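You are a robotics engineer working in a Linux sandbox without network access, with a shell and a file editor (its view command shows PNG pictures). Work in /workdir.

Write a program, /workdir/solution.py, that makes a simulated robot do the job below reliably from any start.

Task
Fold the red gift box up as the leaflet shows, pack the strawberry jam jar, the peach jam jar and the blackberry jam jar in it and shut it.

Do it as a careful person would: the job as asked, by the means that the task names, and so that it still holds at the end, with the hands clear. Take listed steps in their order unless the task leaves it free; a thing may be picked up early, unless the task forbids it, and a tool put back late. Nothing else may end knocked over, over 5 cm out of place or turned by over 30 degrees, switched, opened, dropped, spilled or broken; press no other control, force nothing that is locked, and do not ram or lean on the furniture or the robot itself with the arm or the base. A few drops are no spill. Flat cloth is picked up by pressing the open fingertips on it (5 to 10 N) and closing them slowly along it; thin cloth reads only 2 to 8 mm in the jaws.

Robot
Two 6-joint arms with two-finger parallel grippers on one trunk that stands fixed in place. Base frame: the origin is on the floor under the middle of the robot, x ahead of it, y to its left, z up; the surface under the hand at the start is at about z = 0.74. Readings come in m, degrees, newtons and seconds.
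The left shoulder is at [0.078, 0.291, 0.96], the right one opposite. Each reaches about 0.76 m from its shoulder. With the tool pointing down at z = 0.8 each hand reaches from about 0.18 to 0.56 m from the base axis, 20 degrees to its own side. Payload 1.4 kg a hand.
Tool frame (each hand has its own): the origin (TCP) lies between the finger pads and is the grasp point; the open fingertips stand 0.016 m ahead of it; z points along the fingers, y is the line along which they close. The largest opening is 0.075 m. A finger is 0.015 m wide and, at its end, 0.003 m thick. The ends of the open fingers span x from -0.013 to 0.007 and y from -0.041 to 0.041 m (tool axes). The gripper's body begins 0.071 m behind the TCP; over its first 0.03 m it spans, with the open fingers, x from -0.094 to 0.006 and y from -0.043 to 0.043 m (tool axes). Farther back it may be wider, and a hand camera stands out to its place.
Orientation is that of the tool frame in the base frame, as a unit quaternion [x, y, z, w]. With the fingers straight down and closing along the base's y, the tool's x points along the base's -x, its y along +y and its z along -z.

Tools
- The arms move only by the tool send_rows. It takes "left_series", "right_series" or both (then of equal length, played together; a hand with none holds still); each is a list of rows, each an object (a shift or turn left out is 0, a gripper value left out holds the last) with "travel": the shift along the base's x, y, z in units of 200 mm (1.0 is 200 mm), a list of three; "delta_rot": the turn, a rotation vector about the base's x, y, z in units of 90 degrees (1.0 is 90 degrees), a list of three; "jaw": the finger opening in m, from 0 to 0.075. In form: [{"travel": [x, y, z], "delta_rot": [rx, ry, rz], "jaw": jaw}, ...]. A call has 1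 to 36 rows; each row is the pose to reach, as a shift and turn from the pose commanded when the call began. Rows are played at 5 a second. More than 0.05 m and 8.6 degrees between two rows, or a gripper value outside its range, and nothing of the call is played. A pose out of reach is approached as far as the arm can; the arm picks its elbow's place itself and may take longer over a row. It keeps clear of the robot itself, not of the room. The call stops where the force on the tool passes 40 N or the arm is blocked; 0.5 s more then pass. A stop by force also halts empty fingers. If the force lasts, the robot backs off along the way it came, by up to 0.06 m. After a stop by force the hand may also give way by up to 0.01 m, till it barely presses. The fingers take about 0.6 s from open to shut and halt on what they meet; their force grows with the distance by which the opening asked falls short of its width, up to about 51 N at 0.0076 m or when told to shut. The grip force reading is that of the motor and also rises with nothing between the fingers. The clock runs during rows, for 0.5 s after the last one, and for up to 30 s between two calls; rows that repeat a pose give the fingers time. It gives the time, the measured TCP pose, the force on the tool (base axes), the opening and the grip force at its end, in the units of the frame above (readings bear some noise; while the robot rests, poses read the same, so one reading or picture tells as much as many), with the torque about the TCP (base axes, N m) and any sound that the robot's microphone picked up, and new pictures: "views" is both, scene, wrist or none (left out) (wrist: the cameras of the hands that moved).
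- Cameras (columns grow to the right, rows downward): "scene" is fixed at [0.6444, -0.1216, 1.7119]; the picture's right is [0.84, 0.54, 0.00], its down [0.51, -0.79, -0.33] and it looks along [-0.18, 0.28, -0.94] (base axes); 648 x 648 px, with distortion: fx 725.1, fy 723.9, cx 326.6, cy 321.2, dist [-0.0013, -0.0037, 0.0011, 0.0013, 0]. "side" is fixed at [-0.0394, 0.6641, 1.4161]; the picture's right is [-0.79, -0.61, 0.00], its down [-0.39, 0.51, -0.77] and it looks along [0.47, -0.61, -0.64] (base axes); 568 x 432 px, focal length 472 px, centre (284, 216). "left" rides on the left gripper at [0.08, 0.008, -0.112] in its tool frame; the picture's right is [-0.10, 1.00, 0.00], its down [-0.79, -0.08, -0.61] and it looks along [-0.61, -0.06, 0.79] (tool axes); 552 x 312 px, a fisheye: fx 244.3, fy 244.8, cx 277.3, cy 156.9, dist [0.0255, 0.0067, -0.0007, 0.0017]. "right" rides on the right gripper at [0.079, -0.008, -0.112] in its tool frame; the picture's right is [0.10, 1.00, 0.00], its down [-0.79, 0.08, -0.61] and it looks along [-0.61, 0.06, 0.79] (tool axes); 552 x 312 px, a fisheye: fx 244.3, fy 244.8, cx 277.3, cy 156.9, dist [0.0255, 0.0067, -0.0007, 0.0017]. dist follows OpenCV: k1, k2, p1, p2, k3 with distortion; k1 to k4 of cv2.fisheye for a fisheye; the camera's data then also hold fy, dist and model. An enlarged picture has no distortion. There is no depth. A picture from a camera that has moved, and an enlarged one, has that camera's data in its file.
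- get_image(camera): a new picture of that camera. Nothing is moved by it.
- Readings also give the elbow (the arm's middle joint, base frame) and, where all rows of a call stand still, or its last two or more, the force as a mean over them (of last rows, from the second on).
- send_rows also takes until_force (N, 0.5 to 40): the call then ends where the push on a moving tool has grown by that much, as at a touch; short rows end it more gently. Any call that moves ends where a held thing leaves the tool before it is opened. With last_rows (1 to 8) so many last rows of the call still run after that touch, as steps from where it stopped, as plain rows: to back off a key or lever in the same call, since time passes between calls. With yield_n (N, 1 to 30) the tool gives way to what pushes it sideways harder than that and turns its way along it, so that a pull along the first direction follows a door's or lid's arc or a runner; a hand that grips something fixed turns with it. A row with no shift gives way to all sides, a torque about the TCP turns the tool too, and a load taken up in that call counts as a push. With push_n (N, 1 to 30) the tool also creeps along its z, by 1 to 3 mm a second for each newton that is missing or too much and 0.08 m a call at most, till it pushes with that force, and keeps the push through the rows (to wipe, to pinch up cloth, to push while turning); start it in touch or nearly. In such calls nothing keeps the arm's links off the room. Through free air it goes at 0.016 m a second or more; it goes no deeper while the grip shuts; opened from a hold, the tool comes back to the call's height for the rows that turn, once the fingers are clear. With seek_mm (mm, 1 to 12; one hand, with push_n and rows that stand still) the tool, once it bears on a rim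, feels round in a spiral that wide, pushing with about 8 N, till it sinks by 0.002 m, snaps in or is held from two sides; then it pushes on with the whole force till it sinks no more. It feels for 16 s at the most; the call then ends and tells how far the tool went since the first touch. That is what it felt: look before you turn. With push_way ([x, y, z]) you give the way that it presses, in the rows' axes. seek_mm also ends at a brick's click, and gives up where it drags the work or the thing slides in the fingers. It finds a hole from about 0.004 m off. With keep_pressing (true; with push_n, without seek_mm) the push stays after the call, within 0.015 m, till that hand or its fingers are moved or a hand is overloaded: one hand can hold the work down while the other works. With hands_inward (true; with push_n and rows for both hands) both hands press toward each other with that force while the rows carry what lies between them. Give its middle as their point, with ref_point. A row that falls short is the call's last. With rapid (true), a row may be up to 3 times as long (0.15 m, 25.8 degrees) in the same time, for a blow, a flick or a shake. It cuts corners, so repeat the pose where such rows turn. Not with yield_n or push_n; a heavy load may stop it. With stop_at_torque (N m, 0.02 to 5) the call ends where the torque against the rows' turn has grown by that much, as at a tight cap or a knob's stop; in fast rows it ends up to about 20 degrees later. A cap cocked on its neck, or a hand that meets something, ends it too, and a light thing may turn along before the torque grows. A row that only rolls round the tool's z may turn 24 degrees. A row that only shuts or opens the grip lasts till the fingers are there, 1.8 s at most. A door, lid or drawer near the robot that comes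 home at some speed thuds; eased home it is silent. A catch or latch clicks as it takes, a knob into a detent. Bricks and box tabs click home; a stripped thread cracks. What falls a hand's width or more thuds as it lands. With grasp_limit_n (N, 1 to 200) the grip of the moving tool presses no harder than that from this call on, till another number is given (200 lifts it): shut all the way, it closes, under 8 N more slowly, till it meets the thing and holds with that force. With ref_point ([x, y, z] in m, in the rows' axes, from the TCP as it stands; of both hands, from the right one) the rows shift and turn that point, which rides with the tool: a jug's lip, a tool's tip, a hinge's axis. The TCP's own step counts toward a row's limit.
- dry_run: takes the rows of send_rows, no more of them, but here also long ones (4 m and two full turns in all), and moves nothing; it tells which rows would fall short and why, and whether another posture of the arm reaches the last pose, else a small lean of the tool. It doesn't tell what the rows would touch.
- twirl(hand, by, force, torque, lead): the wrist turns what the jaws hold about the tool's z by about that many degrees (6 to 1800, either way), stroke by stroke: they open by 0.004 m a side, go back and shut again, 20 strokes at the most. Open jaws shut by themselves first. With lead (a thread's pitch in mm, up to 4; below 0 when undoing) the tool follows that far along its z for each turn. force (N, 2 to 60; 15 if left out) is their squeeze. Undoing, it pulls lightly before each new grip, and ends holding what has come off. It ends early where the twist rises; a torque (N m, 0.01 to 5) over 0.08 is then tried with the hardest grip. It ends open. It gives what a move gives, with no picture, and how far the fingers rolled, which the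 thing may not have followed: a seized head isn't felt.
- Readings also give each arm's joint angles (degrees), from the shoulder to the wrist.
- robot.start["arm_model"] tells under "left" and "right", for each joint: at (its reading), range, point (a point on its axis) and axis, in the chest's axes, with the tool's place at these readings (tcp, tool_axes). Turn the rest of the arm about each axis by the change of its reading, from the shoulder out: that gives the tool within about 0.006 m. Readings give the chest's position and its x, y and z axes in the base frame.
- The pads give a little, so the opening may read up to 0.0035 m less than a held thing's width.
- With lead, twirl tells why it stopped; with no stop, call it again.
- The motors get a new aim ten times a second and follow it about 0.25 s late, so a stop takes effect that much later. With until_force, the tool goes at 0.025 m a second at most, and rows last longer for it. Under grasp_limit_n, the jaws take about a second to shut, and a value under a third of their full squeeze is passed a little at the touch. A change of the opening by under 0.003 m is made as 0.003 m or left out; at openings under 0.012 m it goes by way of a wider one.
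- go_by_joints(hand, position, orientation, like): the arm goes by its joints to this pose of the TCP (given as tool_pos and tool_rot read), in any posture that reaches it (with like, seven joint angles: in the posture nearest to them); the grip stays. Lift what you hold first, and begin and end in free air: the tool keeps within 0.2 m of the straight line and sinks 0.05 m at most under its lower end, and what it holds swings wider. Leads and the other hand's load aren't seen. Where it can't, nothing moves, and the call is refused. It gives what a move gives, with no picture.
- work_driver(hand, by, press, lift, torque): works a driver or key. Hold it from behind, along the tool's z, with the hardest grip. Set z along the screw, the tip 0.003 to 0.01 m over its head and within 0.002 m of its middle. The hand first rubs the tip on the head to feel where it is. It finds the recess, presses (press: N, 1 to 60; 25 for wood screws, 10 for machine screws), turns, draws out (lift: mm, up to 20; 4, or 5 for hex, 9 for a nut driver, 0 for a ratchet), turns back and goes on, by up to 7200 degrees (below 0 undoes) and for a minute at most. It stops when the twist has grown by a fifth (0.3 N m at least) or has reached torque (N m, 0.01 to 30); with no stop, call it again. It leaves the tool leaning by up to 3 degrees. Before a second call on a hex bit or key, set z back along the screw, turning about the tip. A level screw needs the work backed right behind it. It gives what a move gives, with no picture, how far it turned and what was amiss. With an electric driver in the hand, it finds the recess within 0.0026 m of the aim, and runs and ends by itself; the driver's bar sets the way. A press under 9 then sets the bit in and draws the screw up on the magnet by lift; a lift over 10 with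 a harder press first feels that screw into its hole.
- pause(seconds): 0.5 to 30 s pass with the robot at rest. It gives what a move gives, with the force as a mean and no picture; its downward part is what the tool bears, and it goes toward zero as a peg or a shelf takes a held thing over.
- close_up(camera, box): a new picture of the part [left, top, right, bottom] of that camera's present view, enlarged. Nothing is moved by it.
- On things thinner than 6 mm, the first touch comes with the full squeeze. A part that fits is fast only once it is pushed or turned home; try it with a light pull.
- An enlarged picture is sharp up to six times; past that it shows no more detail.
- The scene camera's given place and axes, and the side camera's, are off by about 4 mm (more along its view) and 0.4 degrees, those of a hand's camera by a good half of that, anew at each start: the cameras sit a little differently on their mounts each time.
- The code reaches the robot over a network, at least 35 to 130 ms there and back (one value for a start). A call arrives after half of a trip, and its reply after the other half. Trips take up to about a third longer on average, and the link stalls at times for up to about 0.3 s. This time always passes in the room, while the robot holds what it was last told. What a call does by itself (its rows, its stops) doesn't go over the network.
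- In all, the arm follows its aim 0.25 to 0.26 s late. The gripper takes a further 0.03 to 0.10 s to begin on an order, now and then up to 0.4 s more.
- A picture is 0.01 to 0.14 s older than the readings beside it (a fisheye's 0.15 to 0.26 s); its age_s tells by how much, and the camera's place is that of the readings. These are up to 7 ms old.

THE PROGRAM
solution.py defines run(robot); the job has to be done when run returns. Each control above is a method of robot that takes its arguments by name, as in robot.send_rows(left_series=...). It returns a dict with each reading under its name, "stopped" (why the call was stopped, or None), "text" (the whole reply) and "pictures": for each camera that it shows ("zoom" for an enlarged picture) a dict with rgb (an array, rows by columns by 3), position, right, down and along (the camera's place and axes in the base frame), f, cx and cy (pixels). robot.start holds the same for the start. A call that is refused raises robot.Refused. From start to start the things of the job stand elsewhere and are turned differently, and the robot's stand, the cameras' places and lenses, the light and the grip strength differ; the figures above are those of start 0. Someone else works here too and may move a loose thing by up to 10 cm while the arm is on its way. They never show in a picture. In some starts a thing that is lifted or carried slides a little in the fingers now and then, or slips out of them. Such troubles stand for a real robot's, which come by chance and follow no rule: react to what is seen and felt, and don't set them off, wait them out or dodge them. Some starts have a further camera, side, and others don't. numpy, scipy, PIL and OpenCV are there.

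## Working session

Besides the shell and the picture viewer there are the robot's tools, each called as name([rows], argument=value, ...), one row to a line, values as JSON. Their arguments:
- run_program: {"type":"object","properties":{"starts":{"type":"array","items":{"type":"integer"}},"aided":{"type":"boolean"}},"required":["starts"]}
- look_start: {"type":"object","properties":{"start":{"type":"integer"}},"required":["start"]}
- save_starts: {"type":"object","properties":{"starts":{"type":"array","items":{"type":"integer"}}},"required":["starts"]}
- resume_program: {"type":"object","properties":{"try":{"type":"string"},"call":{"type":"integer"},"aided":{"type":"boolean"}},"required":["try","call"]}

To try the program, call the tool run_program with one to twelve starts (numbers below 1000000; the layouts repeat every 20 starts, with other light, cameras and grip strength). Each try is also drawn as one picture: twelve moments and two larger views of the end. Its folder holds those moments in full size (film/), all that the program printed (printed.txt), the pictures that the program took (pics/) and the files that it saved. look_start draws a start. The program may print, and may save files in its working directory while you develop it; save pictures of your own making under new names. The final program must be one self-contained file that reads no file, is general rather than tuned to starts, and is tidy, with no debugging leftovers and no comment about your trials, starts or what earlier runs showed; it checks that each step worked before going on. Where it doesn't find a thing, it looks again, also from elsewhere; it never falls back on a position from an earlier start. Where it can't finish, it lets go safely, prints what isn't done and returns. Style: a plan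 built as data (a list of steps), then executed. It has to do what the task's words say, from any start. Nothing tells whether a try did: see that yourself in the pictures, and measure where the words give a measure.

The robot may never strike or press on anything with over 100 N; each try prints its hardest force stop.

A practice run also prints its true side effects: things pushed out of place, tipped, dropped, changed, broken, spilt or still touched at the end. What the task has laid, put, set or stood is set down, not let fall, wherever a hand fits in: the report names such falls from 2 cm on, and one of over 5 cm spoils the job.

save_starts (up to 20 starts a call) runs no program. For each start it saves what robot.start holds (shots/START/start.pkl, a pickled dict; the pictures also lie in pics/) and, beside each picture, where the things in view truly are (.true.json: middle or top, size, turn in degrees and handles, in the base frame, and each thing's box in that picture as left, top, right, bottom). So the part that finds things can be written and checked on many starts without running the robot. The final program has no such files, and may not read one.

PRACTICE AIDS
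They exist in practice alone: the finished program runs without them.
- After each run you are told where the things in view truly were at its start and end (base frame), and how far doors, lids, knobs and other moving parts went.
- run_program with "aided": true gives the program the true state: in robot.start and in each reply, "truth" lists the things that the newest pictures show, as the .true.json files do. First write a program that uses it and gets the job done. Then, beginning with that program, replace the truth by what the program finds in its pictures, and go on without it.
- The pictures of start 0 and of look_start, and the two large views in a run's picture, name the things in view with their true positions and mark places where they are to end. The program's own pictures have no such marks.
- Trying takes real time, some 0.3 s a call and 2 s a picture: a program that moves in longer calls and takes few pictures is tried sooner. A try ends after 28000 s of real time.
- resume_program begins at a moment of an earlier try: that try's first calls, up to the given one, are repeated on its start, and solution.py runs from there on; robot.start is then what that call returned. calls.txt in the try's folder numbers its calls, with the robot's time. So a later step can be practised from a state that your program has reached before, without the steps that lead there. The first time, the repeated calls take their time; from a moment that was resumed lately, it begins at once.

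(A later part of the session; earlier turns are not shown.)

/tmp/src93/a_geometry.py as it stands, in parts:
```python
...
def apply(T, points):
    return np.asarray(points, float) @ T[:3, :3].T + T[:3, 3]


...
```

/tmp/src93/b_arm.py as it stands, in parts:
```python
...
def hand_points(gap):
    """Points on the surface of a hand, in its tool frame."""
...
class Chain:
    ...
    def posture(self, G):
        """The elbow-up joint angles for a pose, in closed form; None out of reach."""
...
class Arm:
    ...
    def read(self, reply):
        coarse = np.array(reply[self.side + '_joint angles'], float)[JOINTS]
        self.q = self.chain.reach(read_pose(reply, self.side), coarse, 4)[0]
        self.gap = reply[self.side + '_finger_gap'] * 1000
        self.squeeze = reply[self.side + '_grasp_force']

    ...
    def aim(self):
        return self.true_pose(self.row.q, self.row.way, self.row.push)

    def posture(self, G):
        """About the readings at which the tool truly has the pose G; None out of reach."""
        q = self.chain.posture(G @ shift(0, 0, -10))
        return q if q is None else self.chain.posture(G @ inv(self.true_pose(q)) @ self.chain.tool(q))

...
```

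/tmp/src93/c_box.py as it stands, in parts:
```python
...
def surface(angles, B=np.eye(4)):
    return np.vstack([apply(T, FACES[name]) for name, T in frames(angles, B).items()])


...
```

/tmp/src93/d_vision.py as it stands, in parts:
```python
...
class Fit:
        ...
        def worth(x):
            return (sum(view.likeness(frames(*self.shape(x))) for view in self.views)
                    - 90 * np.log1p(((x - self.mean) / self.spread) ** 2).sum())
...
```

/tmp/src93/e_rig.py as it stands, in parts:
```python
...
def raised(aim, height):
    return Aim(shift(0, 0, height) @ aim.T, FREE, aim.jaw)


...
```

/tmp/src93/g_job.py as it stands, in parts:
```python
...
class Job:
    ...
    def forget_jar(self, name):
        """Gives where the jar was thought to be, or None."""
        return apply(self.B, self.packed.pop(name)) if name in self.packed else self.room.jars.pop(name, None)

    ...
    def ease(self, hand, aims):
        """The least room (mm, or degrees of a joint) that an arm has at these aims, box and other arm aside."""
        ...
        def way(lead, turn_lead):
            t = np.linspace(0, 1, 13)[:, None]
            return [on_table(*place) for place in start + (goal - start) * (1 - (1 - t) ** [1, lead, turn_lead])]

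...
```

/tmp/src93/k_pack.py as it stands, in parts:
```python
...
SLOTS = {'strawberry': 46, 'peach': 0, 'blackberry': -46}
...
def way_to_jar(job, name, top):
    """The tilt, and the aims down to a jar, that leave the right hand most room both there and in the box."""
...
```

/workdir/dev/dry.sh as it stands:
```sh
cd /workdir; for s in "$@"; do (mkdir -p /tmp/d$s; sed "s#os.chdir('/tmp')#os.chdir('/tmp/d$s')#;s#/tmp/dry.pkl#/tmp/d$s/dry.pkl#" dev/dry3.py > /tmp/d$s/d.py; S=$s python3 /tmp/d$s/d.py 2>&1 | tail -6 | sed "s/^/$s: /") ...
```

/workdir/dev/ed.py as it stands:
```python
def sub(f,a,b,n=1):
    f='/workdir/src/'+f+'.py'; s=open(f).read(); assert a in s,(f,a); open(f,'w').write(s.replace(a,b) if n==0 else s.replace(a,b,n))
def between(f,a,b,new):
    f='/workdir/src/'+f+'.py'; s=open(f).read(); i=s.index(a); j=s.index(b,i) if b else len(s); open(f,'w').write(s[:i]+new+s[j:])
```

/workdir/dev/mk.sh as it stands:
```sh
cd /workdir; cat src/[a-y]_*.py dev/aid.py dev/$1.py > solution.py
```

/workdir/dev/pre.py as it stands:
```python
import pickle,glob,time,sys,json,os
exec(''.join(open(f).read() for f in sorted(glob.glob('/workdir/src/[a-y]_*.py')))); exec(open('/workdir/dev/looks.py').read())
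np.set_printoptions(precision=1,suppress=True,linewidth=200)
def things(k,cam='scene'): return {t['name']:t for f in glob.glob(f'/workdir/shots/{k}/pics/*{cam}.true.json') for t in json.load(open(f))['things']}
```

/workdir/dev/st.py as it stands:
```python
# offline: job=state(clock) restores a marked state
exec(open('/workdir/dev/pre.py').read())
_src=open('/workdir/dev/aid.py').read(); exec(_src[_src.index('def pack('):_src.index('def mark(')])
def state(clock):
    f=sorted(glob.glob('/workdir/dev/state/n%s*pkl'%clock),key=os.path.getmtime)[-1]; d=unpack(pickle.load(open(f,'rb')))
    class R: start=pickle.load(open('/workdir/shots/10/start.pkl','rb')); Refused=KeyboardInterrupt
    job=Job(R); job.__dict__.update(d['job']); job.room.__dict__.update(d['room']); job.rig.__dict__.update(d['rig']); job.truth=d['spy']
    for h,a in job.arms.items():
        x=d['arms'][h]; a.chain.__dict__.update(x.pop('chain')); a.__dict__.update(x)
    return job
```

```bash
cd /workdir; python3 - <<'E'
exec(open('/workdir/dev/ed.py').read())
between('k_pack','    def worth(azimuth, tilt, roll):','    setting = {','''    def worth(azimuth, tilt, roll):
        aims = [raised(aim, 9) for aim in way(azimuth, tilt, roll)[:2]]
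        from_box = box.query(np.vstack([apply(aim.T, hand_points(58)) for aim in aims]))[0].min() - 5
        room = min(job.ease('right', aims), from_box, setting[tilt], 14)
        return room - 0.1 * abs(tilt - 20) - 0.02 * abs(azimuth - 50) - 0.5 * abs(roll)
    slot, (x, y, _), box = SLOTS[name], apply(inv(job.B), top), cKDTree(surface(job.angles, job.B))
''')
E
cat > /tmp/t1.py <<'E'
exec(open('/workdir/dev/st.py').read())
import re
for f in sorted(glob.glob('/workdir/runs/09[23]_start*/log.txt')):
    L=open(f).read().split('\n'); 
    ks=[k for k,l in enumerate(L) if l.startswith('## 6 take')]
    if not ks: continue
    m=[l for l in L[:ks[0]] if l.startswith('MARK')][-1].split()[-1]
    job=state(m+'_'); out=[]; box=cKDTree(surface(job.angles,job.B))
    for name in SLOTS:
        if name not in job.room.jars: continue
        top=job.forget_jar(name); tilt,way=way_to_jar(job,name,top)
        d=box.query(np.vstack([apply(a.T,hand_points(58)) for a in way]))[0].min()
        z=way[0].T[:3,2]; q=job.arms['right'].posture(way[-1].T)
        out.append(f"{apply(inv(job.B),top)[:2].round()} t{tilt} az{np.degrees(np.arctan2(z[1],z[0])):.0f} ease{job.ease('right',[raised(a,9) for a in way[:2]]):.0f} box{d:.0f}")
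    print(f[14:26],' | '.join(out))
E
python3 /tmp/t1.py
```

```text
092_start20/ [187. -12.] t20 az45 ease22 box24 | [191.  63.] t20 az105 ease18 box10 | [195. 138.] t20 az45 ease22 box57
092_start22/ [287.  36.] t20 az45 ease22 box75 | [284. 110.] t20 az45 ease22 box102 | [281. 185.] t20 az45 ease22 box151
092_start26/ [193.  10.] t20 az60 ease22 box17 | [184.  85.] t20 az120 ease15 box13 | [176. 159.] t20 az45 ease17 box59
092_start27/ [ 455. -103.] t20 az60 ease21 box294 | [437. -31.] t30 az45 ease21 box250 | [420.  42.] t20 az45 ease22 box208
092_start28/ [187. -12.] t20 az45 ease22 box24 | [191.  63.] t20 az105 ease18 box10 | [195. 138.] t20 az45 ease22 box57
092_start30/ [ 359. -117.] t20 az60 ease21 box212 | [344. -44.] t20 az45 ease22 box155 | [330.  29.] t20 az45 ease22 box118
092_start32/ [ 336. -113.] t20 az60 ease22 box191 | [347. -39.] t20 az45 ease22 box156 | [358.  35.] t20 az45 ease22 box147
092_start33/ [176. -36.] t20 az45 ease22 box33 | [179.  38.] t20 az75 ease20 box4 | [183. 113.] t20 az45 ease22 box29
092_start36/ [277.  76.] t20 az45 ease22 box74 | [288. 149.] t20 az45 ease22 box130 | [299. 224.] t25 az45 ease15 box190
092_start37/ [ 310. -168.] t20 az116 ease6 box172 | [320. -95.] t20 az60 ease22 box169 | [331. -20.] t20 az45 ease22 box133
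092_start38/ [171. -52.] t20 az45 ease22 box37 | [186.  21.] t20 az60 ease22 box8 | [202.  94.] t20 az45 ease22 box34
093_start200 [259. -41.] t20 az45 ease22 box88 | [245.  33.] t20 az45 ease22 box34 | [231. 106.] t20 az45 ease22 box62
093_start201 [ 203. -117.] t20 az60 ease22 box96 | [195. -43.] t20 az45 ease22 box53 | [188.  31.] t20 az75 ease22 box8
093_start203 [318. -73.] t20 az45 ease22 box154 | [328.   8.] t20 az45 ease22 box120 | [333.  80.] t20 az45 ease22 box128
093_start204 [216. -29.] t20 az45 ease22 box55 | [204.  44.] t20 az15 ease22 box20 | [191. 118.] t20 az45 ease22 box41
093_start205 [235. -92.] t20 az45 ease18 box92 | [247. -19.] t20 az45 ease22 box68 | [259.  55.] t20 az45 ease22 box49
093_start206 [205.  14.] t20 az60 ease22 box25 | [197.  89.] t20 az45 ease22 box26 | [190. 163.] t20 az45 ease17 box71
093_start207 [371. -74.] t20 az45 ease22 box195 | [375.   1.] t20 az45 ease22 box168 | [379.  76.] t20 az45 ease22 box172
093_start208 [191. -28.] t20 az45 ease22 box41 | [194.  47.] t20 az90 ease19 box12 | [199. 122.] t20 az45 ease22 box46
093_start209 [354. -96.] t20 az45 ease15 box193 | [352. -21.] t20 az45 ease18 box153 | [359.  41.] t20 az45 ease22 box147
093_start210 [ 360. -103.] t20 az60 ease21 box207 | [342. -30.] t20 az45 ease22 box147 | [329.  43.] t20 az45 ease22 box118
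093_start211 [ 326. -160.] t20 az116 ease17 box186 | [340. -86.] t20 az45 ease21 box177 | [354. -13.] t20 az45 ease22 box151
```

```bash
cd /workdir; sh dev/mk.sh x2; time sh dev/dry.sh 7 9; rm -rf /tmp/src95; cp -r src /tmp/src95
```

```text
9: finished
9: 2work_through/lift_flap l {'room': 0}; 6work_through/take_jar r {'room': 0}; 
9: 1[381.224.-7.] 2[395.160.-24.] 3[374.225.-90.] 4[398.202.-89.] 5[385.100.-90.] 7[420.160.-80.]
9: sim 792 s, cpu 31 s
7: finished
7: 5park/travel l {'room': 0}; 6work_through/take_jar r {'room': 0}; 9park/travel l {'room': 0}; 
7: 1[370.221.-5.] 2[395.160.-24.] 3[374.225.-90.] 4[398.202.-89.] 5[385.100.-90.] 7[420.160.-80.]
7: sim 798 s, cpu 39 s
real	0m40.019s
user	1m9.942s
sys	0m0.931s
```

run_program(starts=[212,213,214,215,216,217,218,219,220,221,222,223], aided=true)

```text
start 212: the program ran to its end; ended at 1046 s after 553 calls; force stops 0; side effects: none; picture: runs/095_start212/film.png
truly, at the start (base frame, m): red gift box middle [0.316, 0.144, 0.741], turned -98.0 degrees; strawberry jam jar middle [0.293, -0.234, 0.761], turned -97.0 degrees; red gift box inside top [0.319, 0.144, 0.743], turned -98.0 degrees; peach jam jar middle [0.367, -0.243, 0.761], turned -97.0 degrees; blackberry jam jar middle [0.442, -0.252, 0.761], turned -97.0 degrees; tasting jar tray middle [0.367, -0.243, 0.746], turned -97.0 degrees; red gift box right outer wall middle [0.298, 0.026, 0.741], turned to -0.0 degrees (shut 90.0, open 0.0); red gift box back wall middle [0.39, 0.133, 0.741], turned to -0.0 degrees (shut 90.0, open 0.0); red gift box right back ear middle [0.373, 0.027, 0.741], turned to 0.0 degrees (shut 90.0, open 0.0); red gift box front wall middle [0.241, 0.155, 0.741], turned to 0.0 degrees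 (shut 90.0, open 0.0); red gift box right front ear middle [0.227, 0.049, 0.741], turned to -0.0 degrees (shut 90.0, open 0.0); red gift box right wall top middle [0.293, -0.006, 0.741], turned to -0.0 degrees (shut 90.0, open 0.0); red gift box right inner wall middle [0.289, -0.038, 0.741], turned to -0.0 degrees (shut 90.0, open 0.0); red gift box lid middle [0.463, 0.122, 0.741], turned to -0.0 degrees (shut 90.0, open 0.0); red gift box right lid wing middle [0.448, 0.023, 0.741], turned to 0.0 degrees (shut 90.0, open 0.0); red gift box left back ear middle [0.404, 0.24, 0.741], turned to 0.0 degrees (shut 90.0, open 0.0)
truly, at the end (base frame, m): red gift box middle [0.407, 0.149, 0.741], turned -78.0 degrees; strawberry jam jar middle [0.417, 0.101, 0.76], turned -58.0 degrees; red gift box inside top [0.411, 0.15, 0.743], turned -78.0 degrees; peach jam jar middle [0.408, 0.15, 0.76], turned -41.0 degrees; blackberry jam jar middle [0.398, 0.195, 0.76], turned -40.0 degrees; red gift box left wall top middle [0.389, 0.235, 0.8], turned to 81.2 degrees (shut 90.0, open 0.0); tasting jar tray middle [0.367, -0.243, 0.746], turned -97.0 degrees; red gift box left front ear middle [0.363, 0.229, 0.769], turned to 89.4 degrees (shut 90.0, open 0.0); red gift box left outer wall middle [0.388, 0.238, 0.771], turned to 89.6 degrees (shut 90.0, open 0.0); red gift box left inner wall middle [0.39, 0.231, 0.772], turned to 98.0 degrees (shut 90.0, open 0.0); red gift box left lid wing middle [0.392, 0.227, 0.776], turned to 90.9 degrees (shut 90.0, open 0.0); red gift box left back ear middle [0.414, 0.24, 0.768], turned to 89.4 degrees (shut 90.0, open 0.0); washing basket middle [0.6, -0.51, 0.79], turned -90.0 degrees; green t-shirt middle [0.603, -0.501, 0.776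], its own corners (two of the hem, then the upper outer ends) [[0.524, -0.505, 0.745], [0.596, -0.497, 0.745], [0.652, -0.599, 0.745], [0.548, -0.424, 0.745]], the middle of its top edge [0.687, -0.524, 0.749], 20% lying open
truly, parts that move: red gift box right outer wall turns from 90 (shut) to 0 (open) degrees: -0 at the start, -0.2 to 90.6 on the way, 89.6 at the end; red gift box back wall turns from 90 (shut) to 0 (open) degrees: -0 at the start, -0.2 to 137.8 on the way, 91.3 at the end; red gift box right back ear turns from 90 (shut) to 0 (open) degrees: 0 at the start, -4 to 165.5 on the way, 89.4 at the end; red gift box front wall turns from 90 (shut) to 0 (open) degrees: 0 at the start, 0 to 152.6 on the way, 89.1 at the end; red gift box right front ear turns from 90 (shut) to 0 (open) degrees: -0 at the start, -37.3 to 172 on the way, 89.4 at the end; red gift box right wall top turns from 90 (shut) to 0 (open) degrees: -0 at the start, -1.4 to 99 on the way, 83 at the end; red gift box right inner wall turns from 90 (shut) to 0 (open) degrees: -0 at the start, -0 to 110 on the way, 96.2 at the end; red gift box lid turns from 90 (shut) to 0 (open) degrees: -0 at the start, -1 to 91.5 on the way, 91.5 at the end
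finished

start 213: the program ran to its end; ended at 1028 s after 560 calls; force stops 0; side effects: none; picture: runs/095_start213/film.png
truly, at the start (base frame, m): red gift box middle [0.398, 0.353, 0.741], turned -70.0 degrees; strawberry jam jar middle [0.361, -0.075, 0.761], turned -91.0 degrees; red gift box inside top [0.402, 0.355, 0.743], turned -70.0 degrees; peach jam jar middle [0.436, -0.076, 0.761], turned -91.0 degrees; blackberry jam jar middle [0.511, -0.078, 0.761], turned -91.0 degrees; red gift box front wall middle [0.327, 0.328, 0.741], turned to 0.0 degrees (shut 90.0, open 0.0); red gift box right front ear middle [0.364, 0.227, 0.741], turned to -0.0 degrees (shut 90.0, open 0.0); red gift box left front ear middle [0.292, 0.43, 0.741], turned to -0.0 degrees (shut 90.0, open 0.0); red gift box right outer wall middle [0.438, 0.24, 0.741], turned to -0.0 degrees (shut 90.0, open 0.0); red gift box left outer wall middle [0.357, 0.466, 0.741], turned to -0.0 degrees (shut 90.0, open 0.0); red gift box back wall middle [0.469, 0.379, 0.741], turned to -0.0 degrees (shut 90.0, open 0.0); red gift box right wall top middle [0.449, 0.21, 0.741], turned to -0.0 degrees (shut 90.0, open 0.0); red gift box left wall top middle [0.347, 0.497, 0.741], turned to -0.0 degrees (shut 90.0, open 0.0); red gift box right back ear middle [0.503, 0.277, 0.741], turned to 0.0 degrees (shut 90.0, open 0.0); red gift box right inner wall middle [0.459, 0.18, 0.741], turned to -0.0 degrees (shut 90.0, open 0.0); red gift box left back ear middle [0.431, 0.479, 0.741], turned to 0.0 degrees (shut 90.0, open 0.0)
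truly, at the end (base frame, m): red gift box middle [0.444, 0.131, 0.741], turned -84.0 degrees; strawberry jam jar middle [0.451, 0.082, 0.76], turned -41.0 degrees; red gift box inside top [0.448, 0.132, 0.743], turned -84.0 degrees; peach jam jar middle [0.446, 0.131, 0.76], turned -86.0 degrees; blackberry jam jar middle [0.442, 0.178, 0.76], turned -41.0 degrees; red gift box left wall top middle [0.435, 0.218, 0.8], turned to 80.5 degrees (shut 90.0, open 0.0); red gift box left front ear middle [0.409, 0.216, 0.769], turned to 89.4 degrees (shut 90.0, open 0.0); red gift box left outer wall middle [0.435, 0.222, 0.771], turned to 89.6 degrees (shut 90.0, open 0.0); red gift box left inner wall middle [0.436, 0.215, 0.772], turned to 98.7 degrees (shut 90.0, open 0.0); red gift box left lid wing middle [0.438, 0.21, 0.776], turned to 90.3 degrees (shut 90.0, open 0.0); red gift box left back ear middle [0.461, 0.221, 0.768], turned to 89.4 degrees (shut 90.0, open 0.0)
truly, parts that move: red gift box front wall turns from 90 (shut) to 0 (open) degrees: 0 at the start, 0 to 152.6 on the way, 89.1 at the end; red gift box right front ear turns from 90 (shut) to 0 (open) degrees: -0 at the start, -36.6 to 172 on the way, 89.4 at the end; red gift box left front ear turns from 90 (shut) to 0 (open) degrees: -0 at the start, -36.6 to 172 on the way, 89.4 at the end; red gift box right outer wall turns from 90 (shut) to 0 (open) degrees: -0 at the start, -0.1 to 90.5 on the way, 89.6 at the end; red gift box left outer wall turns from 90 (shut) to 0 (open) degrees: -0 at the start, -0.2 to 90.7 on the way, 89.6 at the end; red gift box back wall turns from 90 (shut) to 0 (open) degrees: -0 at the start, -0.1 to 138.7 on the way, 91.3 at the end; red gift box right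 wall top turns from 90 (shut) to 0 (open) degrees: -0 at the start, -1.7 to 98.2 on the way, 82.3 at the end; red gift box left wall top turns from 90 (shut) to 0 (open) degrees: -0 at the start, -3.8 to 95.6 on the way, 80.5 at the end
finished

start 214: the program ran to its end; ended at 1013 s after 537 calls; force stops 0; side effects: none; picture: runs/095_start214/film.png
truly, at the start (base frame, m): red gift box middle [0.408, 0.237, 0.741], turned -102.0 degrees; strawberry jam jar middle [0.338, -0.121, 0.761], turned -96.0 degrees; red gift box inside top [0.412, 0.236, 0.743], turned -102.0 degrees; peach jam jar middle [0.412, -0.129, 0.761], turned -96.0 degrees; blackberry jam jar middle [0.487, -0.138, 0.761], turned -96.0 degrees; red gift box front wall middle [0.334, 0.252, 0.741], turned to 0.0 degrees (shut 90.0, open 0.0); red gift box left front ear middle [0.357, 0.357, 0.741], turned to -0.0 degrees (shut 90.0, open 0.0); red gift box right front ear middle [0.313, 0.147, 0.741], turned to -0.0 degrees (shut 90.0, open 0.0); red gift box left outer wall middle [0.432, 0.354, 0.741], turned to -0.0 degrees (shut 90.0, open 0.0); red gift box back wall middle [0.482, 0.221, 0.741], turned to -0.0 degrees (shut 90.0, open 0.0); red gift box right outer wall middle [0.383, 0.119, 0.741], turned to -0.0 degrees (shut 90.0, open 0.0); red gift box left wall top middle [0.439, 0.386, 0.741], turned to -0.0 degrees (shut 90.0, open 0.0); red gift box left back ear middle [0.502, 0.327, 0.741], turned to 0.0 degrees (shut 90.0, open 0.0); red gift box right wall top middle [0.376, 0.087, 0.741], turned to -0.0 degrees (shut 90.0, open 0.0); red gift box right back ear middle [0.458, 0.116, 0.741], turned to 0.0 degrees (shut 90.0, open 0.0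); red gift box left inner wall middle [0.445, 0.417, 0.741], turned to -0.0 degrees (shut 90.0, open 0.0)
truly, at the end (base frame, m): red gift box middle [0.435, 0.11, 0.741], turned -83.0 degrees; strawberry jam jar middle [0.44, 0.065, 0.76], turned -47.0 degrees; red gift box inside top [0.439, 0.111, 0.743], turned -83.0 degrees; peach jam jar middle [0.435, 0.112, 0.76], turned -45.0 degrees; blackberry jam jar middle [0.428, 0.158, 0.76], turned -45.0 degrees; red gift box left wall top middle [0.425, 0.197, 0.8], turned to 82.8 degrees (shut 90.0, open 0.0); red gift box left front ear middle [0.398, 0.194, 0.769], turned to 89.4 degrees (shut 90.0, open 0.0); red gift box left outer wall middle [0.424, 0.2, 0.771], turned to 89.6 degrees (shut 90.0, open 0.0); red gift box left inner wall middle [0.425, 0.193, 0.772], turned to 96.4 degrees (shut 90.0, open 0.0); red gift box left lid wing middle [0.428, 0.188, 0.777], turned to 93.5 degrees (shut 90.0, open 0.0)
truly, parts that move: red gift box front wall turns from 90 (shut) to 0 (open) degrees: 0 at the start, 0 to 153 on the way, 89.1 at the end; red gift box left front ear turns from 90 (shut) to 0 (open) degrees: -0 at the start, -38.2 to 172 on the way, 89.4 at the end; red gift box right front ear turns from 90 (shut) to 0 (open) degrees: -0 at the start, -38.2 to 172 on the way, 89.4 at the end; red gift box left outer wall turns from 90 (shut) to 0 (open) degrees: -0 at the start, -0.2 to 90.7 on the way, 89.6 at the end; red gift box back wall turns from 90 (shut) to 0 (open) degrees: -0 at the start, -0.1 to 138.8 on the way, 91.3 at the end; red gift box right outer wall turns from 90 (shut) to 0 (open) degrees: -0 at the start, -0.2 to 90.5 on the way, 89.6 at the end; red gift box left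 wall top turns from 90 (shut) to 0 (open) degrees: -0 at the start, -1.9 to 99.6 on the way, 82.8 at the end; red gift box left back ear turns from 90 (shut) to 0 (open) degrees: 0 at the start, -1 to 163.8 on the way, 89.4 at the end
finished

start 215: the program ran to its end; ended at 995 s after 538 calls; force stops 0; side effects: none; picture: runs/095_start215/film.png
truly, at the start (base frame, m): red gift box middle [0.316, 0.221, 0.741], turned -97.0 degrees; strawberry jam jar middle [0.285, -0.108, 0.761], turned -100.0 degrees; red gift box inside top [0.32, 0.22, 0.743], turned -97.0 degrees; peach jam jar middle [0.359, -0.12, 0.761], turned -100.0 degrees; blackberry jam jar middle [0.433, -0.133, 0.761], turned -100.0 degrees; red gift box back wall middle [0.391, 0.212, 0.741], turned to -0.0 degrees (shut 90.0, open 0.0); red gift box front wall middle [0.241, 0.23, 0.741], turned to 0.0 degrees (shut 90.0, open 0.0); red gift box left outer wall middle [0.329, 0.34, 0.741], turned to -0.0 degrees (shut 90.0, open 0.0); red gift box left back ear middle [0.401, 0.319, 0.741], turned to 0.0 degrees (shut 90.0, open 0.0); red gift box right outer wall middle [0.302, 0.102, 0.741], turned to -0.0 degrees (shut 90.0, open 0.0); red gift box left front ear middle [0.254, 0.336, 0.741], turned to -0.0 degrees (shut 90.0, open 0.0); red gift box right back ear middle [0.377, 0.106, 0.741], turned to 0.0 degrees (shut 90.0, open 0.0); red gift box right front ear middle [0.23, 0.123, 0.741], turned to -0.0 degrees (shut 90.0, open 0.0); red gift box lid middle [0.464, 0.204, 0.741], turned to -0.0 degrees (shut 90.0, open 0.0); red gift box left wall top middle [0.333, 0.372, 0.741], turned to -0.0 degrees (shut 90.0, open 0.0); red gift box right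 wall top middle [0.298, 0.07, 0.741], turned to -0.0 degrees (shut 90.0, open 0.0)
truly, at the end (base frame, m): red gift box middle [0.432, 0.138, 0.741], turned -79.0 degrees; strawberry jam jar middle [0.44, 0.092, 0.76], turned -59.0 degrees; red gift box inside top [0.436, 0.138, 0.743], turned -79.0 degrees; peach jam jar middle [0.431, 0.138, 0.76], turned -42.0 degrees; blackberry jam jar middle [0.422, 0.184, 0.76], turned -44.0 degrees; red gift box left wall top middle [0.415, 0.224, 0.8], turned to 82.1 degrees (shut 90.0, open 0.0); red gift box left front ear middle [0.388, 0.218, 0.769], turned to 89.4 degrees (shut 90.0, open 0.0); red gift box left outer wall middle [0.414, 0.227, 0.771], turned to 89.6 degrees (shut 90.0, open 0.0); red gift box left inner wall middle [0.415, 0.22, 0.772], turned to 97.2 degrees (shut 90.0, open 0.0); red gift box left lid wing middle [0.418, 0.215, 0.776], turned to 92.3 degrees (shut 90.0, open 0.0); red gift box left back ear middle [0.44, 0.228, 0.768], turned to 89.4 degrees (shut 90.0, open 0.0); washing basket middle [0.6, -0.41, 0.79], turned -90.0 degrees; green t-shirt middle [0.603, -0.401, 0.776], its own corners (two of the hem, then the upper outer ends) [[0.524, -0.405, 0.745], [0.596, -0.397, 0.745], [0.652, -0.499, 0.745], [0.548, -0.324, 0.745]], the middle of its top edge [0.687, -0.424, 0.749], 20% lying open
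truly, parts that move: red gift box back wall turns from 90 (shut) to 0 (open) degrees: -0 at the start, -0.1 to 138.7 on the way, 91.3 at the end; red gift box front wall turns from 90 (shut) to 0 (open) degrees: 0 at the start, -0.1 to 152.2 on the way, 89.1 at the end; red gift box left outer wall turns from 90 (shut) to 0 (open) degrees: -0 at the start, -0.2 to 90.5 on the way, 89.6 at the end; red gift box left back ear turns from 90 (shut) to 0 (open) degrees: 0 at the start, -1 to 166.5 on the way, 89.4 at the end; red gift box right outer wall turns from 90 (shut) to 0 (open) degrees: -0 at the start, -0.2 to 90.6 on the way, 89.6 at the end; red gift box left front ear turns from 90 (shut) to 0 (open) degrees: -0 at the start, -37.7 to 172 on the way, 89.4 at the end; red gift box right back ear turns from 90 (shut) to 0 (open) degrees: 0 at the start, -5.1 to 166.4 on the way, 89.4 at the end; red gift box right front ear turns from 90 (shut) to 0 (open) degrees: -0 at the start, -37.7 to 172 on the way, 89.4 at the end
finished

start 216: the program ran to its end; ended at 1259 s after 693 calls; force stops 0; side effects: none; picture: runs/095_start216/film.png
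truly, at the start (base frame, m): red gift box middle [0.472, 0.194, 0.741], turned -76.0 degrees; strawberry jam jar middle [0.463, -0.161, 0.761], turned -98.0 degrees; red gift box inside top [0.476, 0.195, 0.743], turned -76.0 degrees; peach jam jar middle [0.538, -0.172, 0.761], turned -98.0 degrees; blackberry jam jar middle [0.612, -0.182, 0.761], turned -98.0 degrees; red gift box front wall middle [0.399, 0.176, 0.741], turned to 0.0 degrees (shut 90.0, open 0.0); red gift box right front ear middle [0.426, 0.072, 0.741], turned to -0.0 degrees (shut 90.0, open 0.0); red gift box left front ear middle [0.375, 0.28, 0.741], turned to -0.0 degrees (shut 90.0, open 0.0); red gift box right outer wall middle [0.501, 0.077, 0.741], turned to -0.0 degrees (shut 90.0, open 0.0); red gift box left outer wall middle [0.444, 0.31, 0.741], turned to -0.0 degrees (shut 90.0, open 0.0); tasting jar tray middle [0.538, -0.172, 0.746], turned -98.0 degrees; red gift box right wall top middle [0.509, 0.046, 0.741], turned to -0.0 degrees (shut 90.0, open 0.0); red gift box back wall middle [0.546, 0.212, 0.741], turned to -0.0 degrees (shut 90.0, open 0.0); red gift box left wall top middle [0.436, 0.342, 0.741], turned to -0.0 degrees (shut 90.0, open 0.0); red gift box right inner wall middle [0.516, 0.015, 0.741], turned to -0.0 degrees (shut 90.0, open 0.0); red gift box right back ear middle [0.57, 0.107, 0.741], turned to 0.0 degrees (shut 90.0, open 0.0)
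truly, at the end (base frame, m): red gift box middle [0.423, 0.147, 0.741], turned -80.0 degrees; strawberry jam jar middle [0.431, 0.101, 0.76], turned -45.0 degrees; red gift box inside top [0.427, 0.148, 0.743], turned -80.0 degrees; peach jam jar middle [0.423, 0.148, 0.76], turned -43.0 degrees; blackberry jam jar middle [0.416, 0.195, 0.76], turned -44.0 degrees; red gift box left wall top middle [0.408, 0.233, 0.8], turned to 83.3 degrees (shut 90.0, open 0.0); red gift box left front ear middle [0.381, 0.229, 0.769], turned to 89.4 degrees (shut 90.0, open 0.0); red gift box left outer wall middle [0.407, 0.237, 0.771], turned to 89.6 degrees (shut 90.0, open 0.0); red gift box left inner wall middle [0.408, 0.23, 0.772], turned to 96.0 degrees (shut 90.0, open 0.0); red gift box left lid wing middle [0.411, 0.226, 0.776], turned to 89.2 degrees (shut 90.0, open 0.0); red gift box left back ear middle [0.433, 0.238, 0.768], turned to 89.4 degrees (shut 90.0, open 0.0)
truly, parts that move: red gift box front wall turns from 90 (shut) to 0 (open) degrees: 0 at the start, 0 to 152.5 on the way, 89.1 at the end; red gift box right front ear turns from 90 (shut) to 0 (open) degrees: -0 at the start, -36.8 to 172 on the way, 89.4 at the end; red gift box left front ear turns from 90 (shut) to 0 (open) degrees: -0 at the start, -36.8 to 172 on the way, 89.4 at the end; red gift box right outer wall turns from 90 (shut) to 0 (open) degrees: -0 at the start, -0.1 to 90.6 on the way, 89.6 at the end; red gift box left outer wall turns from 90 (shut) to 0 (open) degrees: -0 at the start, -1.8 to 90.6 on the way, 89.6 at the end; red gift box right wall top turns from 90 (shut) to 0 (open) degrees: -0 at the start, -1.6 to 99.1 on the way, 81.6 at the end; red gift box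 back wall turns from 90 (shut) to 0 (open) degrees: -0 at the start, -0.2 to 138.7 on the way, 91.3 at the end; red gift box left wall top turns from 90 (shut) to 0 (open) degrees: -0 at the start, -1.6 to 98.8 on the way, 83.3 at the end
Could not fold the right lid wing: the box is not in sight.
Could not fold the right lid wing: the box is not in sight.
Could not fold the right lid wing: the box is not in sight.
finished

start 217: the program ran to its end; ended at 1035 s after 537 calls; force stops 0; side effects: none; picture: runs/095_start217/film.png
truly, at the start (base frame, m): red gift box middle [0.286, 0.102, 0.741], turned -108.0 degrees; strawberry jam jar middle [0.226, -0.198, 0.761], turned -96.0 degrees; red gift box inside top [0.29, 0.101, 0.743], turned -108.0 degrees; peach jam jar middle [0.3, -0.206, 0.761], turned -96.0 degrees; blackberry jam jar middle [0.375, -0.215, 0.761], turned -96.0 degrees; red gift box right outer wall middle [0.249, -0.012, 0.741], turned to -0.0 degrees (shut 90.0, open 0.0); red gift box right front ear middle [0.183, 0.022, 0.741], turned to -0.0 degrees (shut 90.0, open 0.0); red gift box front wall middle [0.214, 0.125, 0.741], turned to 0.0 degrees (shut 90.0, open 0.0); red gift box right back ear middle [0.324, -0.023, 0.741], turned to 0.0 degrees (shut 90.0, open 0.0); red gift box right wall top middle [0.24, -0.043, 0.741], turned to -0.0 degrees (shut 90.0, open 0.0); red gift box back wall middle [0.358, 0.079, 0.741], turned to -0.0 degrees (shut 90.0, open 0.0); red gift box right inner wall middle [0.23, -0.073, 0.741], turned to -0.0 degrees (shut 90.0, open 0.0); red gift box right lid wing middle [0.398, -0.039, 0.741], turned to 0.0 degrees (shut 90.0, open 0.0); red gift box lid middle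 [0.428, 0.057, 0.741], turned to -0.0 degrees (shut 90.0, open 0.0); red gift box left outer wall middle [0.322, 0.217, 0.741], turned to -0.0 degrees (shut 90.0, open 0.0); red gift box left front ear middle [0.248, 0.227, 0.741], turned to -0.0 degrees (shut 90.0, open 0.0)
truly, at the end (base frame, m): red gift box middle [0.42, 0.16, 0.741], turned -74.0 degrees; red gift box inside top [0.424, 0.161, 0.743], turned -74.0 degrees; washing basket middle [0.55, -0.51, 0.79], turned -90.0 degrees; green t-shirt middle [0.553, -0.501, 0.776], its own corners (two of the hem, then the upper outer ends) [[0.474, -0.505, 0.745], [0.546, -0.497, 0.745], [0.602, -0.599, 0.745], [0.498, -0.424, 0.745]], the middle of its top edge [0.637, -0.524, 0.749], 20% lying open; red gift box left wall top middle [0.396, 0.245, 0.8], turned to 79.6 degrees (shut 90.0, open 0.0); red gift box left front ear middle [0.371, 0.237, 0.769], turned to 89.4 degrees (shut 90.0, open 0.0); red gift box left outer wall middle [0.395, 0.248, 0.771], turned to 89.6 degrees (shut 90.0, open 0.0); red gift box left inner wall middle [0.397, 0.241, 0.773], turned to 99.5 degrees (shut 90.0, open 0.0); red gift box left lid wing middle [0.4, 0.236, 0.777], turned to 93.6 degrees (shut 90.0, open 0.0); red gift box left back ear middle [0.421, 0.252, 0.768], turned to 89.4 degrees (shut 90.0, open 0.0); tasting jar tray middle [0.3, -0.206, 0.746], turned -96.0 degrees
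truly, parts that move: red gift box right outer wall turns from 90 (shut) to 0 (open) degrees: -0 at the start, -0.2 to 90.5 on the way, 89.6 at the end; red gift box right front ear turns from 90 (shut) to 0 (open) degrees: -0 at the start, -40.8 to 172 on the way, 89.4 at the end; red gift box front wall turns from 90 (shut) to 0 (open) degrees: 0 at the start, -0.1 to 153 on the way, 89.1 at the end; red gift box right back ear turns from 90 (shut) to 0 (open) degrees: 0 at the start, -5.2 to 164.7 on the way, 89.4 at the end; red gift box right wall top turns from 90 (shut) to 0 (open) degrees: -0 at the start, -1.9 to 98.9 on the way, 82.6 at the end; red gift box back wall turns from 90 (shut) to 0 (open) degrees: -0 at the start, -0.1 to 138.6 on the way, 91.3 at the end; red gift box right inner wall turns from 90 (shut) to 0 (open) degrees: -0 at the start, -0 to 109.5 on the way, 96.7 at the end; red gift box right lid wing turns from 90 (shut) to 0 (open) degrees: 0 at the start, -0.1 to 172 on the way, 89 at the end
finished

start 218: the program ran to its end; ended at 1035 s after 556 calls; force stops 0; side effects: none; picture: runs/095_start218/film.png
truly, at the start (base frame, m): red gift box middle [0.41, 0.24, 0.741], turned -96.0 degrees; strawberry jam jar middle [0.346, -0.077, 0.761], turned -101.0 degrees; red gift box inside top [0.414, 0.239, 0.743], turned -96.0 degrees; peach jam jar middle [0.419, -0.091, 0.761], turned -101.0 degrees; blackberry jam jar middle [0.493, -0.105, 0.761], turned -101.0 degrees; red gift box front wall middle [0.335, 0.248, 0.741], turned to 0.0 degrees (shut 90.0, open 0.0); red gift box right front ear middle [0.325, 0.141, 0.741], turned to -0.0 degrees (shut 90.0, open 0.0); red gift box right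 outer wall middle [0.397, 0.12, 0.741], turned to -0.0 degrees (shut 90.0, open 0.0); red gift box right wall top middle [0.394, 0.088, 0.741], turned to -0.0 degrees (shut 90.0, open 0.0); red gift box left front ear middle [0.348, 0.354, 0.741], turned to -0.0 degrees (shut 90.0, open 0.0); red gift box back wall middle [0.485, 0.232, 0.741], turned to -0.0 degrees (shut 90.0, open 0.0); red gift box right inner wall middle [0.391, 0.057, 0.741], turned to -0.0 degrees (shut 90.0, open 0.0); red gift box right back ear middle [0.472, 0.125, 0.741], turned to 0.0 degrees (shut 90.0, open 0.0); red gift box left outer wall middle [0.423, 0.359, 0.741], turned to -0.0 degrees (shut 90.0, open 0.0); red gift box left wall top middle [0.426, 0.391, 0.741], turned to -0.0 degrees (shut 90.0, open 0.0); red gift box left back ear middle [0.495, 0.339, 0.741], turned to 0.0 degrees (shut 90.0, open 0.0)
truly, at the end (base frame, m): red gift box middle [0.415, 0.149, 0.741], turned -81.0 degrees; strawberry jam jar middle [0.422, 0.102, 0.76], turned -48.0 degrees; red gift box inside top [0.419, 0.149, 0.743], turned -81.0 degrees; peach jam jar middle [0.417, 0.148, 0.76], turned -65.0 degrees; blackberry jam jar middle [0.409, 0.202, 0.76], turned -49.0 degrees; red gift box left wall top middle [0.401, 0.236, 0.8], turned to 81.6 degrees (shut 90.0, open 0.0); red gift box left front ear middle [0.375, 0.231, 0.769], turned to 89.4 degrees (shut 90.0, open 0.0); red gift box left outer wall middle [0.401, 0.239, 0.771], turned to 89.6 degrees (shut 90.0, open 0.0); red gift box left inner wall middle [0.402, 0.232, 0.772], turned to 97.6 degrees (shut 90.0, open 0.0); red gift box left lid wing middle [0.404, 0.228, 0.776], turned to 90.3 degrees (shut 90.0, open 0.0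); red gift box left back ear middle [0.427, 0.239, 0.768], turned to 89.4 degrees (shut 90.0, open 0.0)
truly, parts that move: red gift box front wall turns from 90 (shut) to 0 (open) degrees: 0 at the start, 0 to 152.9 on the way, 89.1 at the end; red gift box right front ear turns from 90 (shut) to 0 (open) degrees: -0 at the start, -38.2 to 172 on the way, 89.4 at the end; red gift box right outer wall turns from 90 (shut) to 0 (open) degrees: -0 at the start, -0.1 to 90.5 on the way, 89.6 at the end; red gift box right wall top turns from 90 (shut) to 0 (open) degrees: -0 at the start, -1.3 to 98.9 on the way, 83.1 at the end; red gift box left front ear turns from 90 (shut) to 0 (open) degrees: -0 at the start, -38.2 to 172 on the way, 89.4 at the end; red gift box back wall turns from 90 (shut) to 0 (open) degrees: -0 at the start, -0.1 to 138.8 on the way, 91.3 at the end; red gift box right inner wall turns from 90 (shut) to 0 (open) degrees: -0 at the start, -0 to 106 on the way, 96.2 at the end; red gift box right back ear turns from 90 (shut) to 0 (open) degrees: 0 at the start, -5.1 to 164.3 on the way, 89.4 at the end
finished

start 219: the program ran to its end; ended at 1124 s after 571 calls; force stops 0; side effects: none; picture: runs/095_start219/film.png
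truly, at the start (base frame, m): red gift box middle [0.416, 0.233, 0.741], turned -115.0 degrees; strawberry jam jar middle [0.359, -0.157, 0.761], turned -82.0 degrees; red gift box inside top [0.42, 0.232, 0.743], turned -115.0 degrees; peach jam jar middle [0.433, -0.147, 0.761], turned -82.0 degrees; blackberry jam jar middle [0.507, -0.136, 0.761], turned -82.0 degrees; red gift box right front ear middle [0.304, 0.167, 0.741], turned to -0.0 degrees (shut 90.0, open 0.0); red gift box right outer wall middle [0.366, 0.124, 0.741], turned to -0.0 degrees (shut 90.0, open 0.0); red gift box right wall top middle [0.353, 0.095, 0.741], turned to -0.0 degrees (shut 90.0, open 0.0); red gift box right inner wall middle [0.34, 0.066, 0.741], turned to -0.0 degrees (shut 90.0, open 0.0); red gift box front wall middle [0.348, 0.265, 0.741], turned to 0.0 degrees (shut 90.0, open 0.0); tasting jar tray middle [0.433, -0.147, 0.746], turned -82.0 degrees; red gift box right back ear middle [0.439, 0.105, 0.741], turned to 0.0 degrees (shut 90.0, open 0.0); red gift box back wall middle [0.485, 0.202, 0.741], turned to -0.0 degrees (shut 90.0, open 0.0); red gift box left front ear middle [0.394, 0.362, 0.741], turned to -0.0 degrees (shut 90.0, open 0.0); red gift box right lid wing middle [0.51, 0.08, 0.741], turned to 0.0 degrees (shut 90.0, open 0.0); red gift box left outer wall middle [0.466, 0.342, 0.741], turned to -0.0 degrees (shut 90.0, open 0.0)
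truly, at the end (base frame, m): red gift box middle [0.428, 0.134, 0.741], turned -79.0 degrees; red gift box inside top [0.432, 0.135, 0.743], turned -79.0 degrees; peach jam jar middle [0.427, 0.135, 0.76], turned -26.0 degrees; blackberry jam jar middle [0.418, 0.179, 0.76], turned -26.0 degrees; red gift box left wall top middle [0.412, 0.22, 0.8], turned to 79.9 degrees (shut 90.0, open 0.0); red gift box left front ear middle [0.386, 0.215, 0.769], turned to 89.4 degrees (shut 90.0, open 0.0); red gift box left outer wall middle [0.411, 0.223, 0.771], turned to 89.6 degrees (shut 90.0, open 0.0); red gift box left inner wall middle [0.413, 0.216, 0.773], turned to 99.2 degrees (shut 90.0, open 0.0); red gift box left lid wing middle [0.415, 0.211, 0.776], turned to 92.6 degrees (shut 90.0, open 0.0); red gift box left back ear middle [0.437, 0.225, 0.768], turned to 89.4 degrees (shut 90.0, open 0.0)
truly, parts that move: red gift box right front ear turns from 90 (shut) to 0 (open) degrees: -0 at the start, -40.7 to 172 on the way, 89.4 at the end; red gift box right outer wall turns from 90 (shut) to 0 (open) degrees: -0 at the start, -0.1 to 90.4 on the way, 89.6 at the end; red gift box right wall top turns from 90 (shut) to 0 (open) degrees: -0 at the start, -1.5 to 98.7 on the way, 81.9 at the end; red gift box right inner wall turns from 90 (shut) to 0 (open) degrees: -0 at the start, -0 to 109.2 on the way, 97.3 at the end; red gift box front wall turns from 90 (shut) to 0 (open) degrees: 0 at the start, -0.1 to 153.1 on the way, 89.1 at the end; red gift box right back ear turns from 90 (shut) to 0 (open) degrees: 0 at the start, -5.4 to 164.8 on the way, 89.4 at the end; red gift box back wall turns from 90 (shut) to 0 (open) degrees: -0 at the start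, -0.1 to 139 on the way, 91.3 at the end; red gift box left front ear turns from 90 (shut) to 0 (open) degrees: -0 at the start, -40.7 to 172 on the way, 89.4 at the end
finished

start 220: the program ran to its end; ended at 1042 s after 545 calls; force stops 0; side effects: none; picture: runs/095_start220/film.png
truly, at the start (base frame, m): red gift box middle [0.411, 0.134, 0.741], turned -24.0 degrees; strawberry jam jar middle [0.351, -0.158, 0.761], turned -77.0 degrees; red gift box inside top [0.413, 0.138, 0.743], turned -24.0 degrees; peach jam jar middle [0.424, -0.141, 0.761], turned -77.0 degrees; blackberry jam jar middle [0.497, -0.125, 0.761], turned -77.0 degrees; red gift box left front ear middle [0.283, 0.111, 0.741], turned to -0.0 degrees (shut 90.0, open 0.0); red gift box left outer wall middle [0.301, 0.183, 0.741], turned to -0.0 degrees (shut 90.0, open 0.0); red gift box left wall top middle [0.272, 0.197, 0.741], turned to -0.0 degrees (shut 90.0, open 0.0); red gift box left inner wall middle [0.243, 0.21, 0.741], turned to -0.0 degrees (shut 90.0, open 0.0); red gift box front wall middle [0.38, 0.066, 0.741], turned to 0.0 degrees (shut 90.0, open 0.0); red gift box left back ear middle [0.343, 0.246, 0.741], turned to 0.0 degrees (shut 90.0, open 0.0); red gift box back wall middle [0.442, 0.203, 0.741], turned to -0.0 degrees (shut 90.0, open 0.0); red gift box right front ear middle [0.479, 0.023, 0.741], turned to -0.0 degrees (shut 90.0, open 0.0); red gift box left lid wing middle [0.381, 0.311, 0.741], turned to 0.0 degrees (shut 90.0, open 0.0); red gift box right outer wall middle [0.52, 0.085, 0.741], turned to -0.0 degrees (shut 90.0, open 0.0); red gift box lid middle [0.472, 0.271, 0.741], turned to -0.0 degrees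 (shut 90.0, open 0.0)
truly, at the end (base frame, m): red gift box middle [0.422, 0.147, 0.741], turned -80.0 degrees; strawberry jam jar middle [0.427, 0.101, 0.76], turned -26.0 degrees; red gift box inside top [0.426, 0.148, 0.743], turned -80.0 degrees; peach jam jar middle [0.423, 0.146, 0.76], turned -21.0 degrees; blackberry jam jar middle [0.412, 0.196, 0.76], turned -23.0 degrees; red gift box left wall top middle [0.407, 0.233, 0.8], turned to 80.7 degrees (shut 90.0, open 0.0); red gift box left front ear middle [0.38, 0.229, 0.769], turned to 89.4 degrees (shut 90.0, open 0.0); red gift box left outer wall middle [0.406, 0.237, 0.771], turned to 89.6 degrees (shut 90.0, open 0.0); red gift box left inner wall middle [0.408, 0.23, 0.772], turned to 98.4 degrees (shut 90.0, open 0.0); red gift box left lid wing middle [0.41, 0.226, 0.776], turned to 90.0 degrees (shut 90.0, open 0.0); red gift box left back ear middle [0.432, 0.238, 0.768], turned to 89.4 degrees (shut 90.0, open 0.0)
truly, parts that move: red gift box left front ear turns from 90 (shut) to 0 (open) degrees: -0 at the start, -34.2 to 172 on the way, 89.4 at the end; red gift box left outer wall turns from 90 (shut) to 0 (open) degrees: -0 at the start, -0.2 to 90.7 on the way, 89.6 at the end; red gift box left wall top turns from 90 (shut) to 0 (open) degrees: -0 at the start, -1.5 to 96.7 on the way, 80.7 at the end; red gift box left inner wall turns from 90 (shut) to 0 (open) degrees: -0 at the start, -0 to 109.2 on the way, 98.4 at the end; red gift box front wall turns from 90 (shut) to 0 (open) degrees: 0 at the start, 0 to 151.6 on the way, 89.1 at the end; red gift box left back ear turns from 90 (shut) to 0 (open) degrees: 0 at the start, -1.2 to 171 on the way, 89.4 at the end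; red gift box back wall turns from 90 (shut) to 0 (open) degrees: -0 at the start, -0.1 to 138.8 on the way, 91.3 at the end; red gift box right front ear turns from 90 (shut) to 0 (open) degrees: -0 at the start, -34.2 to 172 on the way, 89.4 at the end
finished

start 221: the program ran to its end; ended at 1119 s after 599 calls; force stops 0; side effects: none; picture: runs/095_start221/film.png
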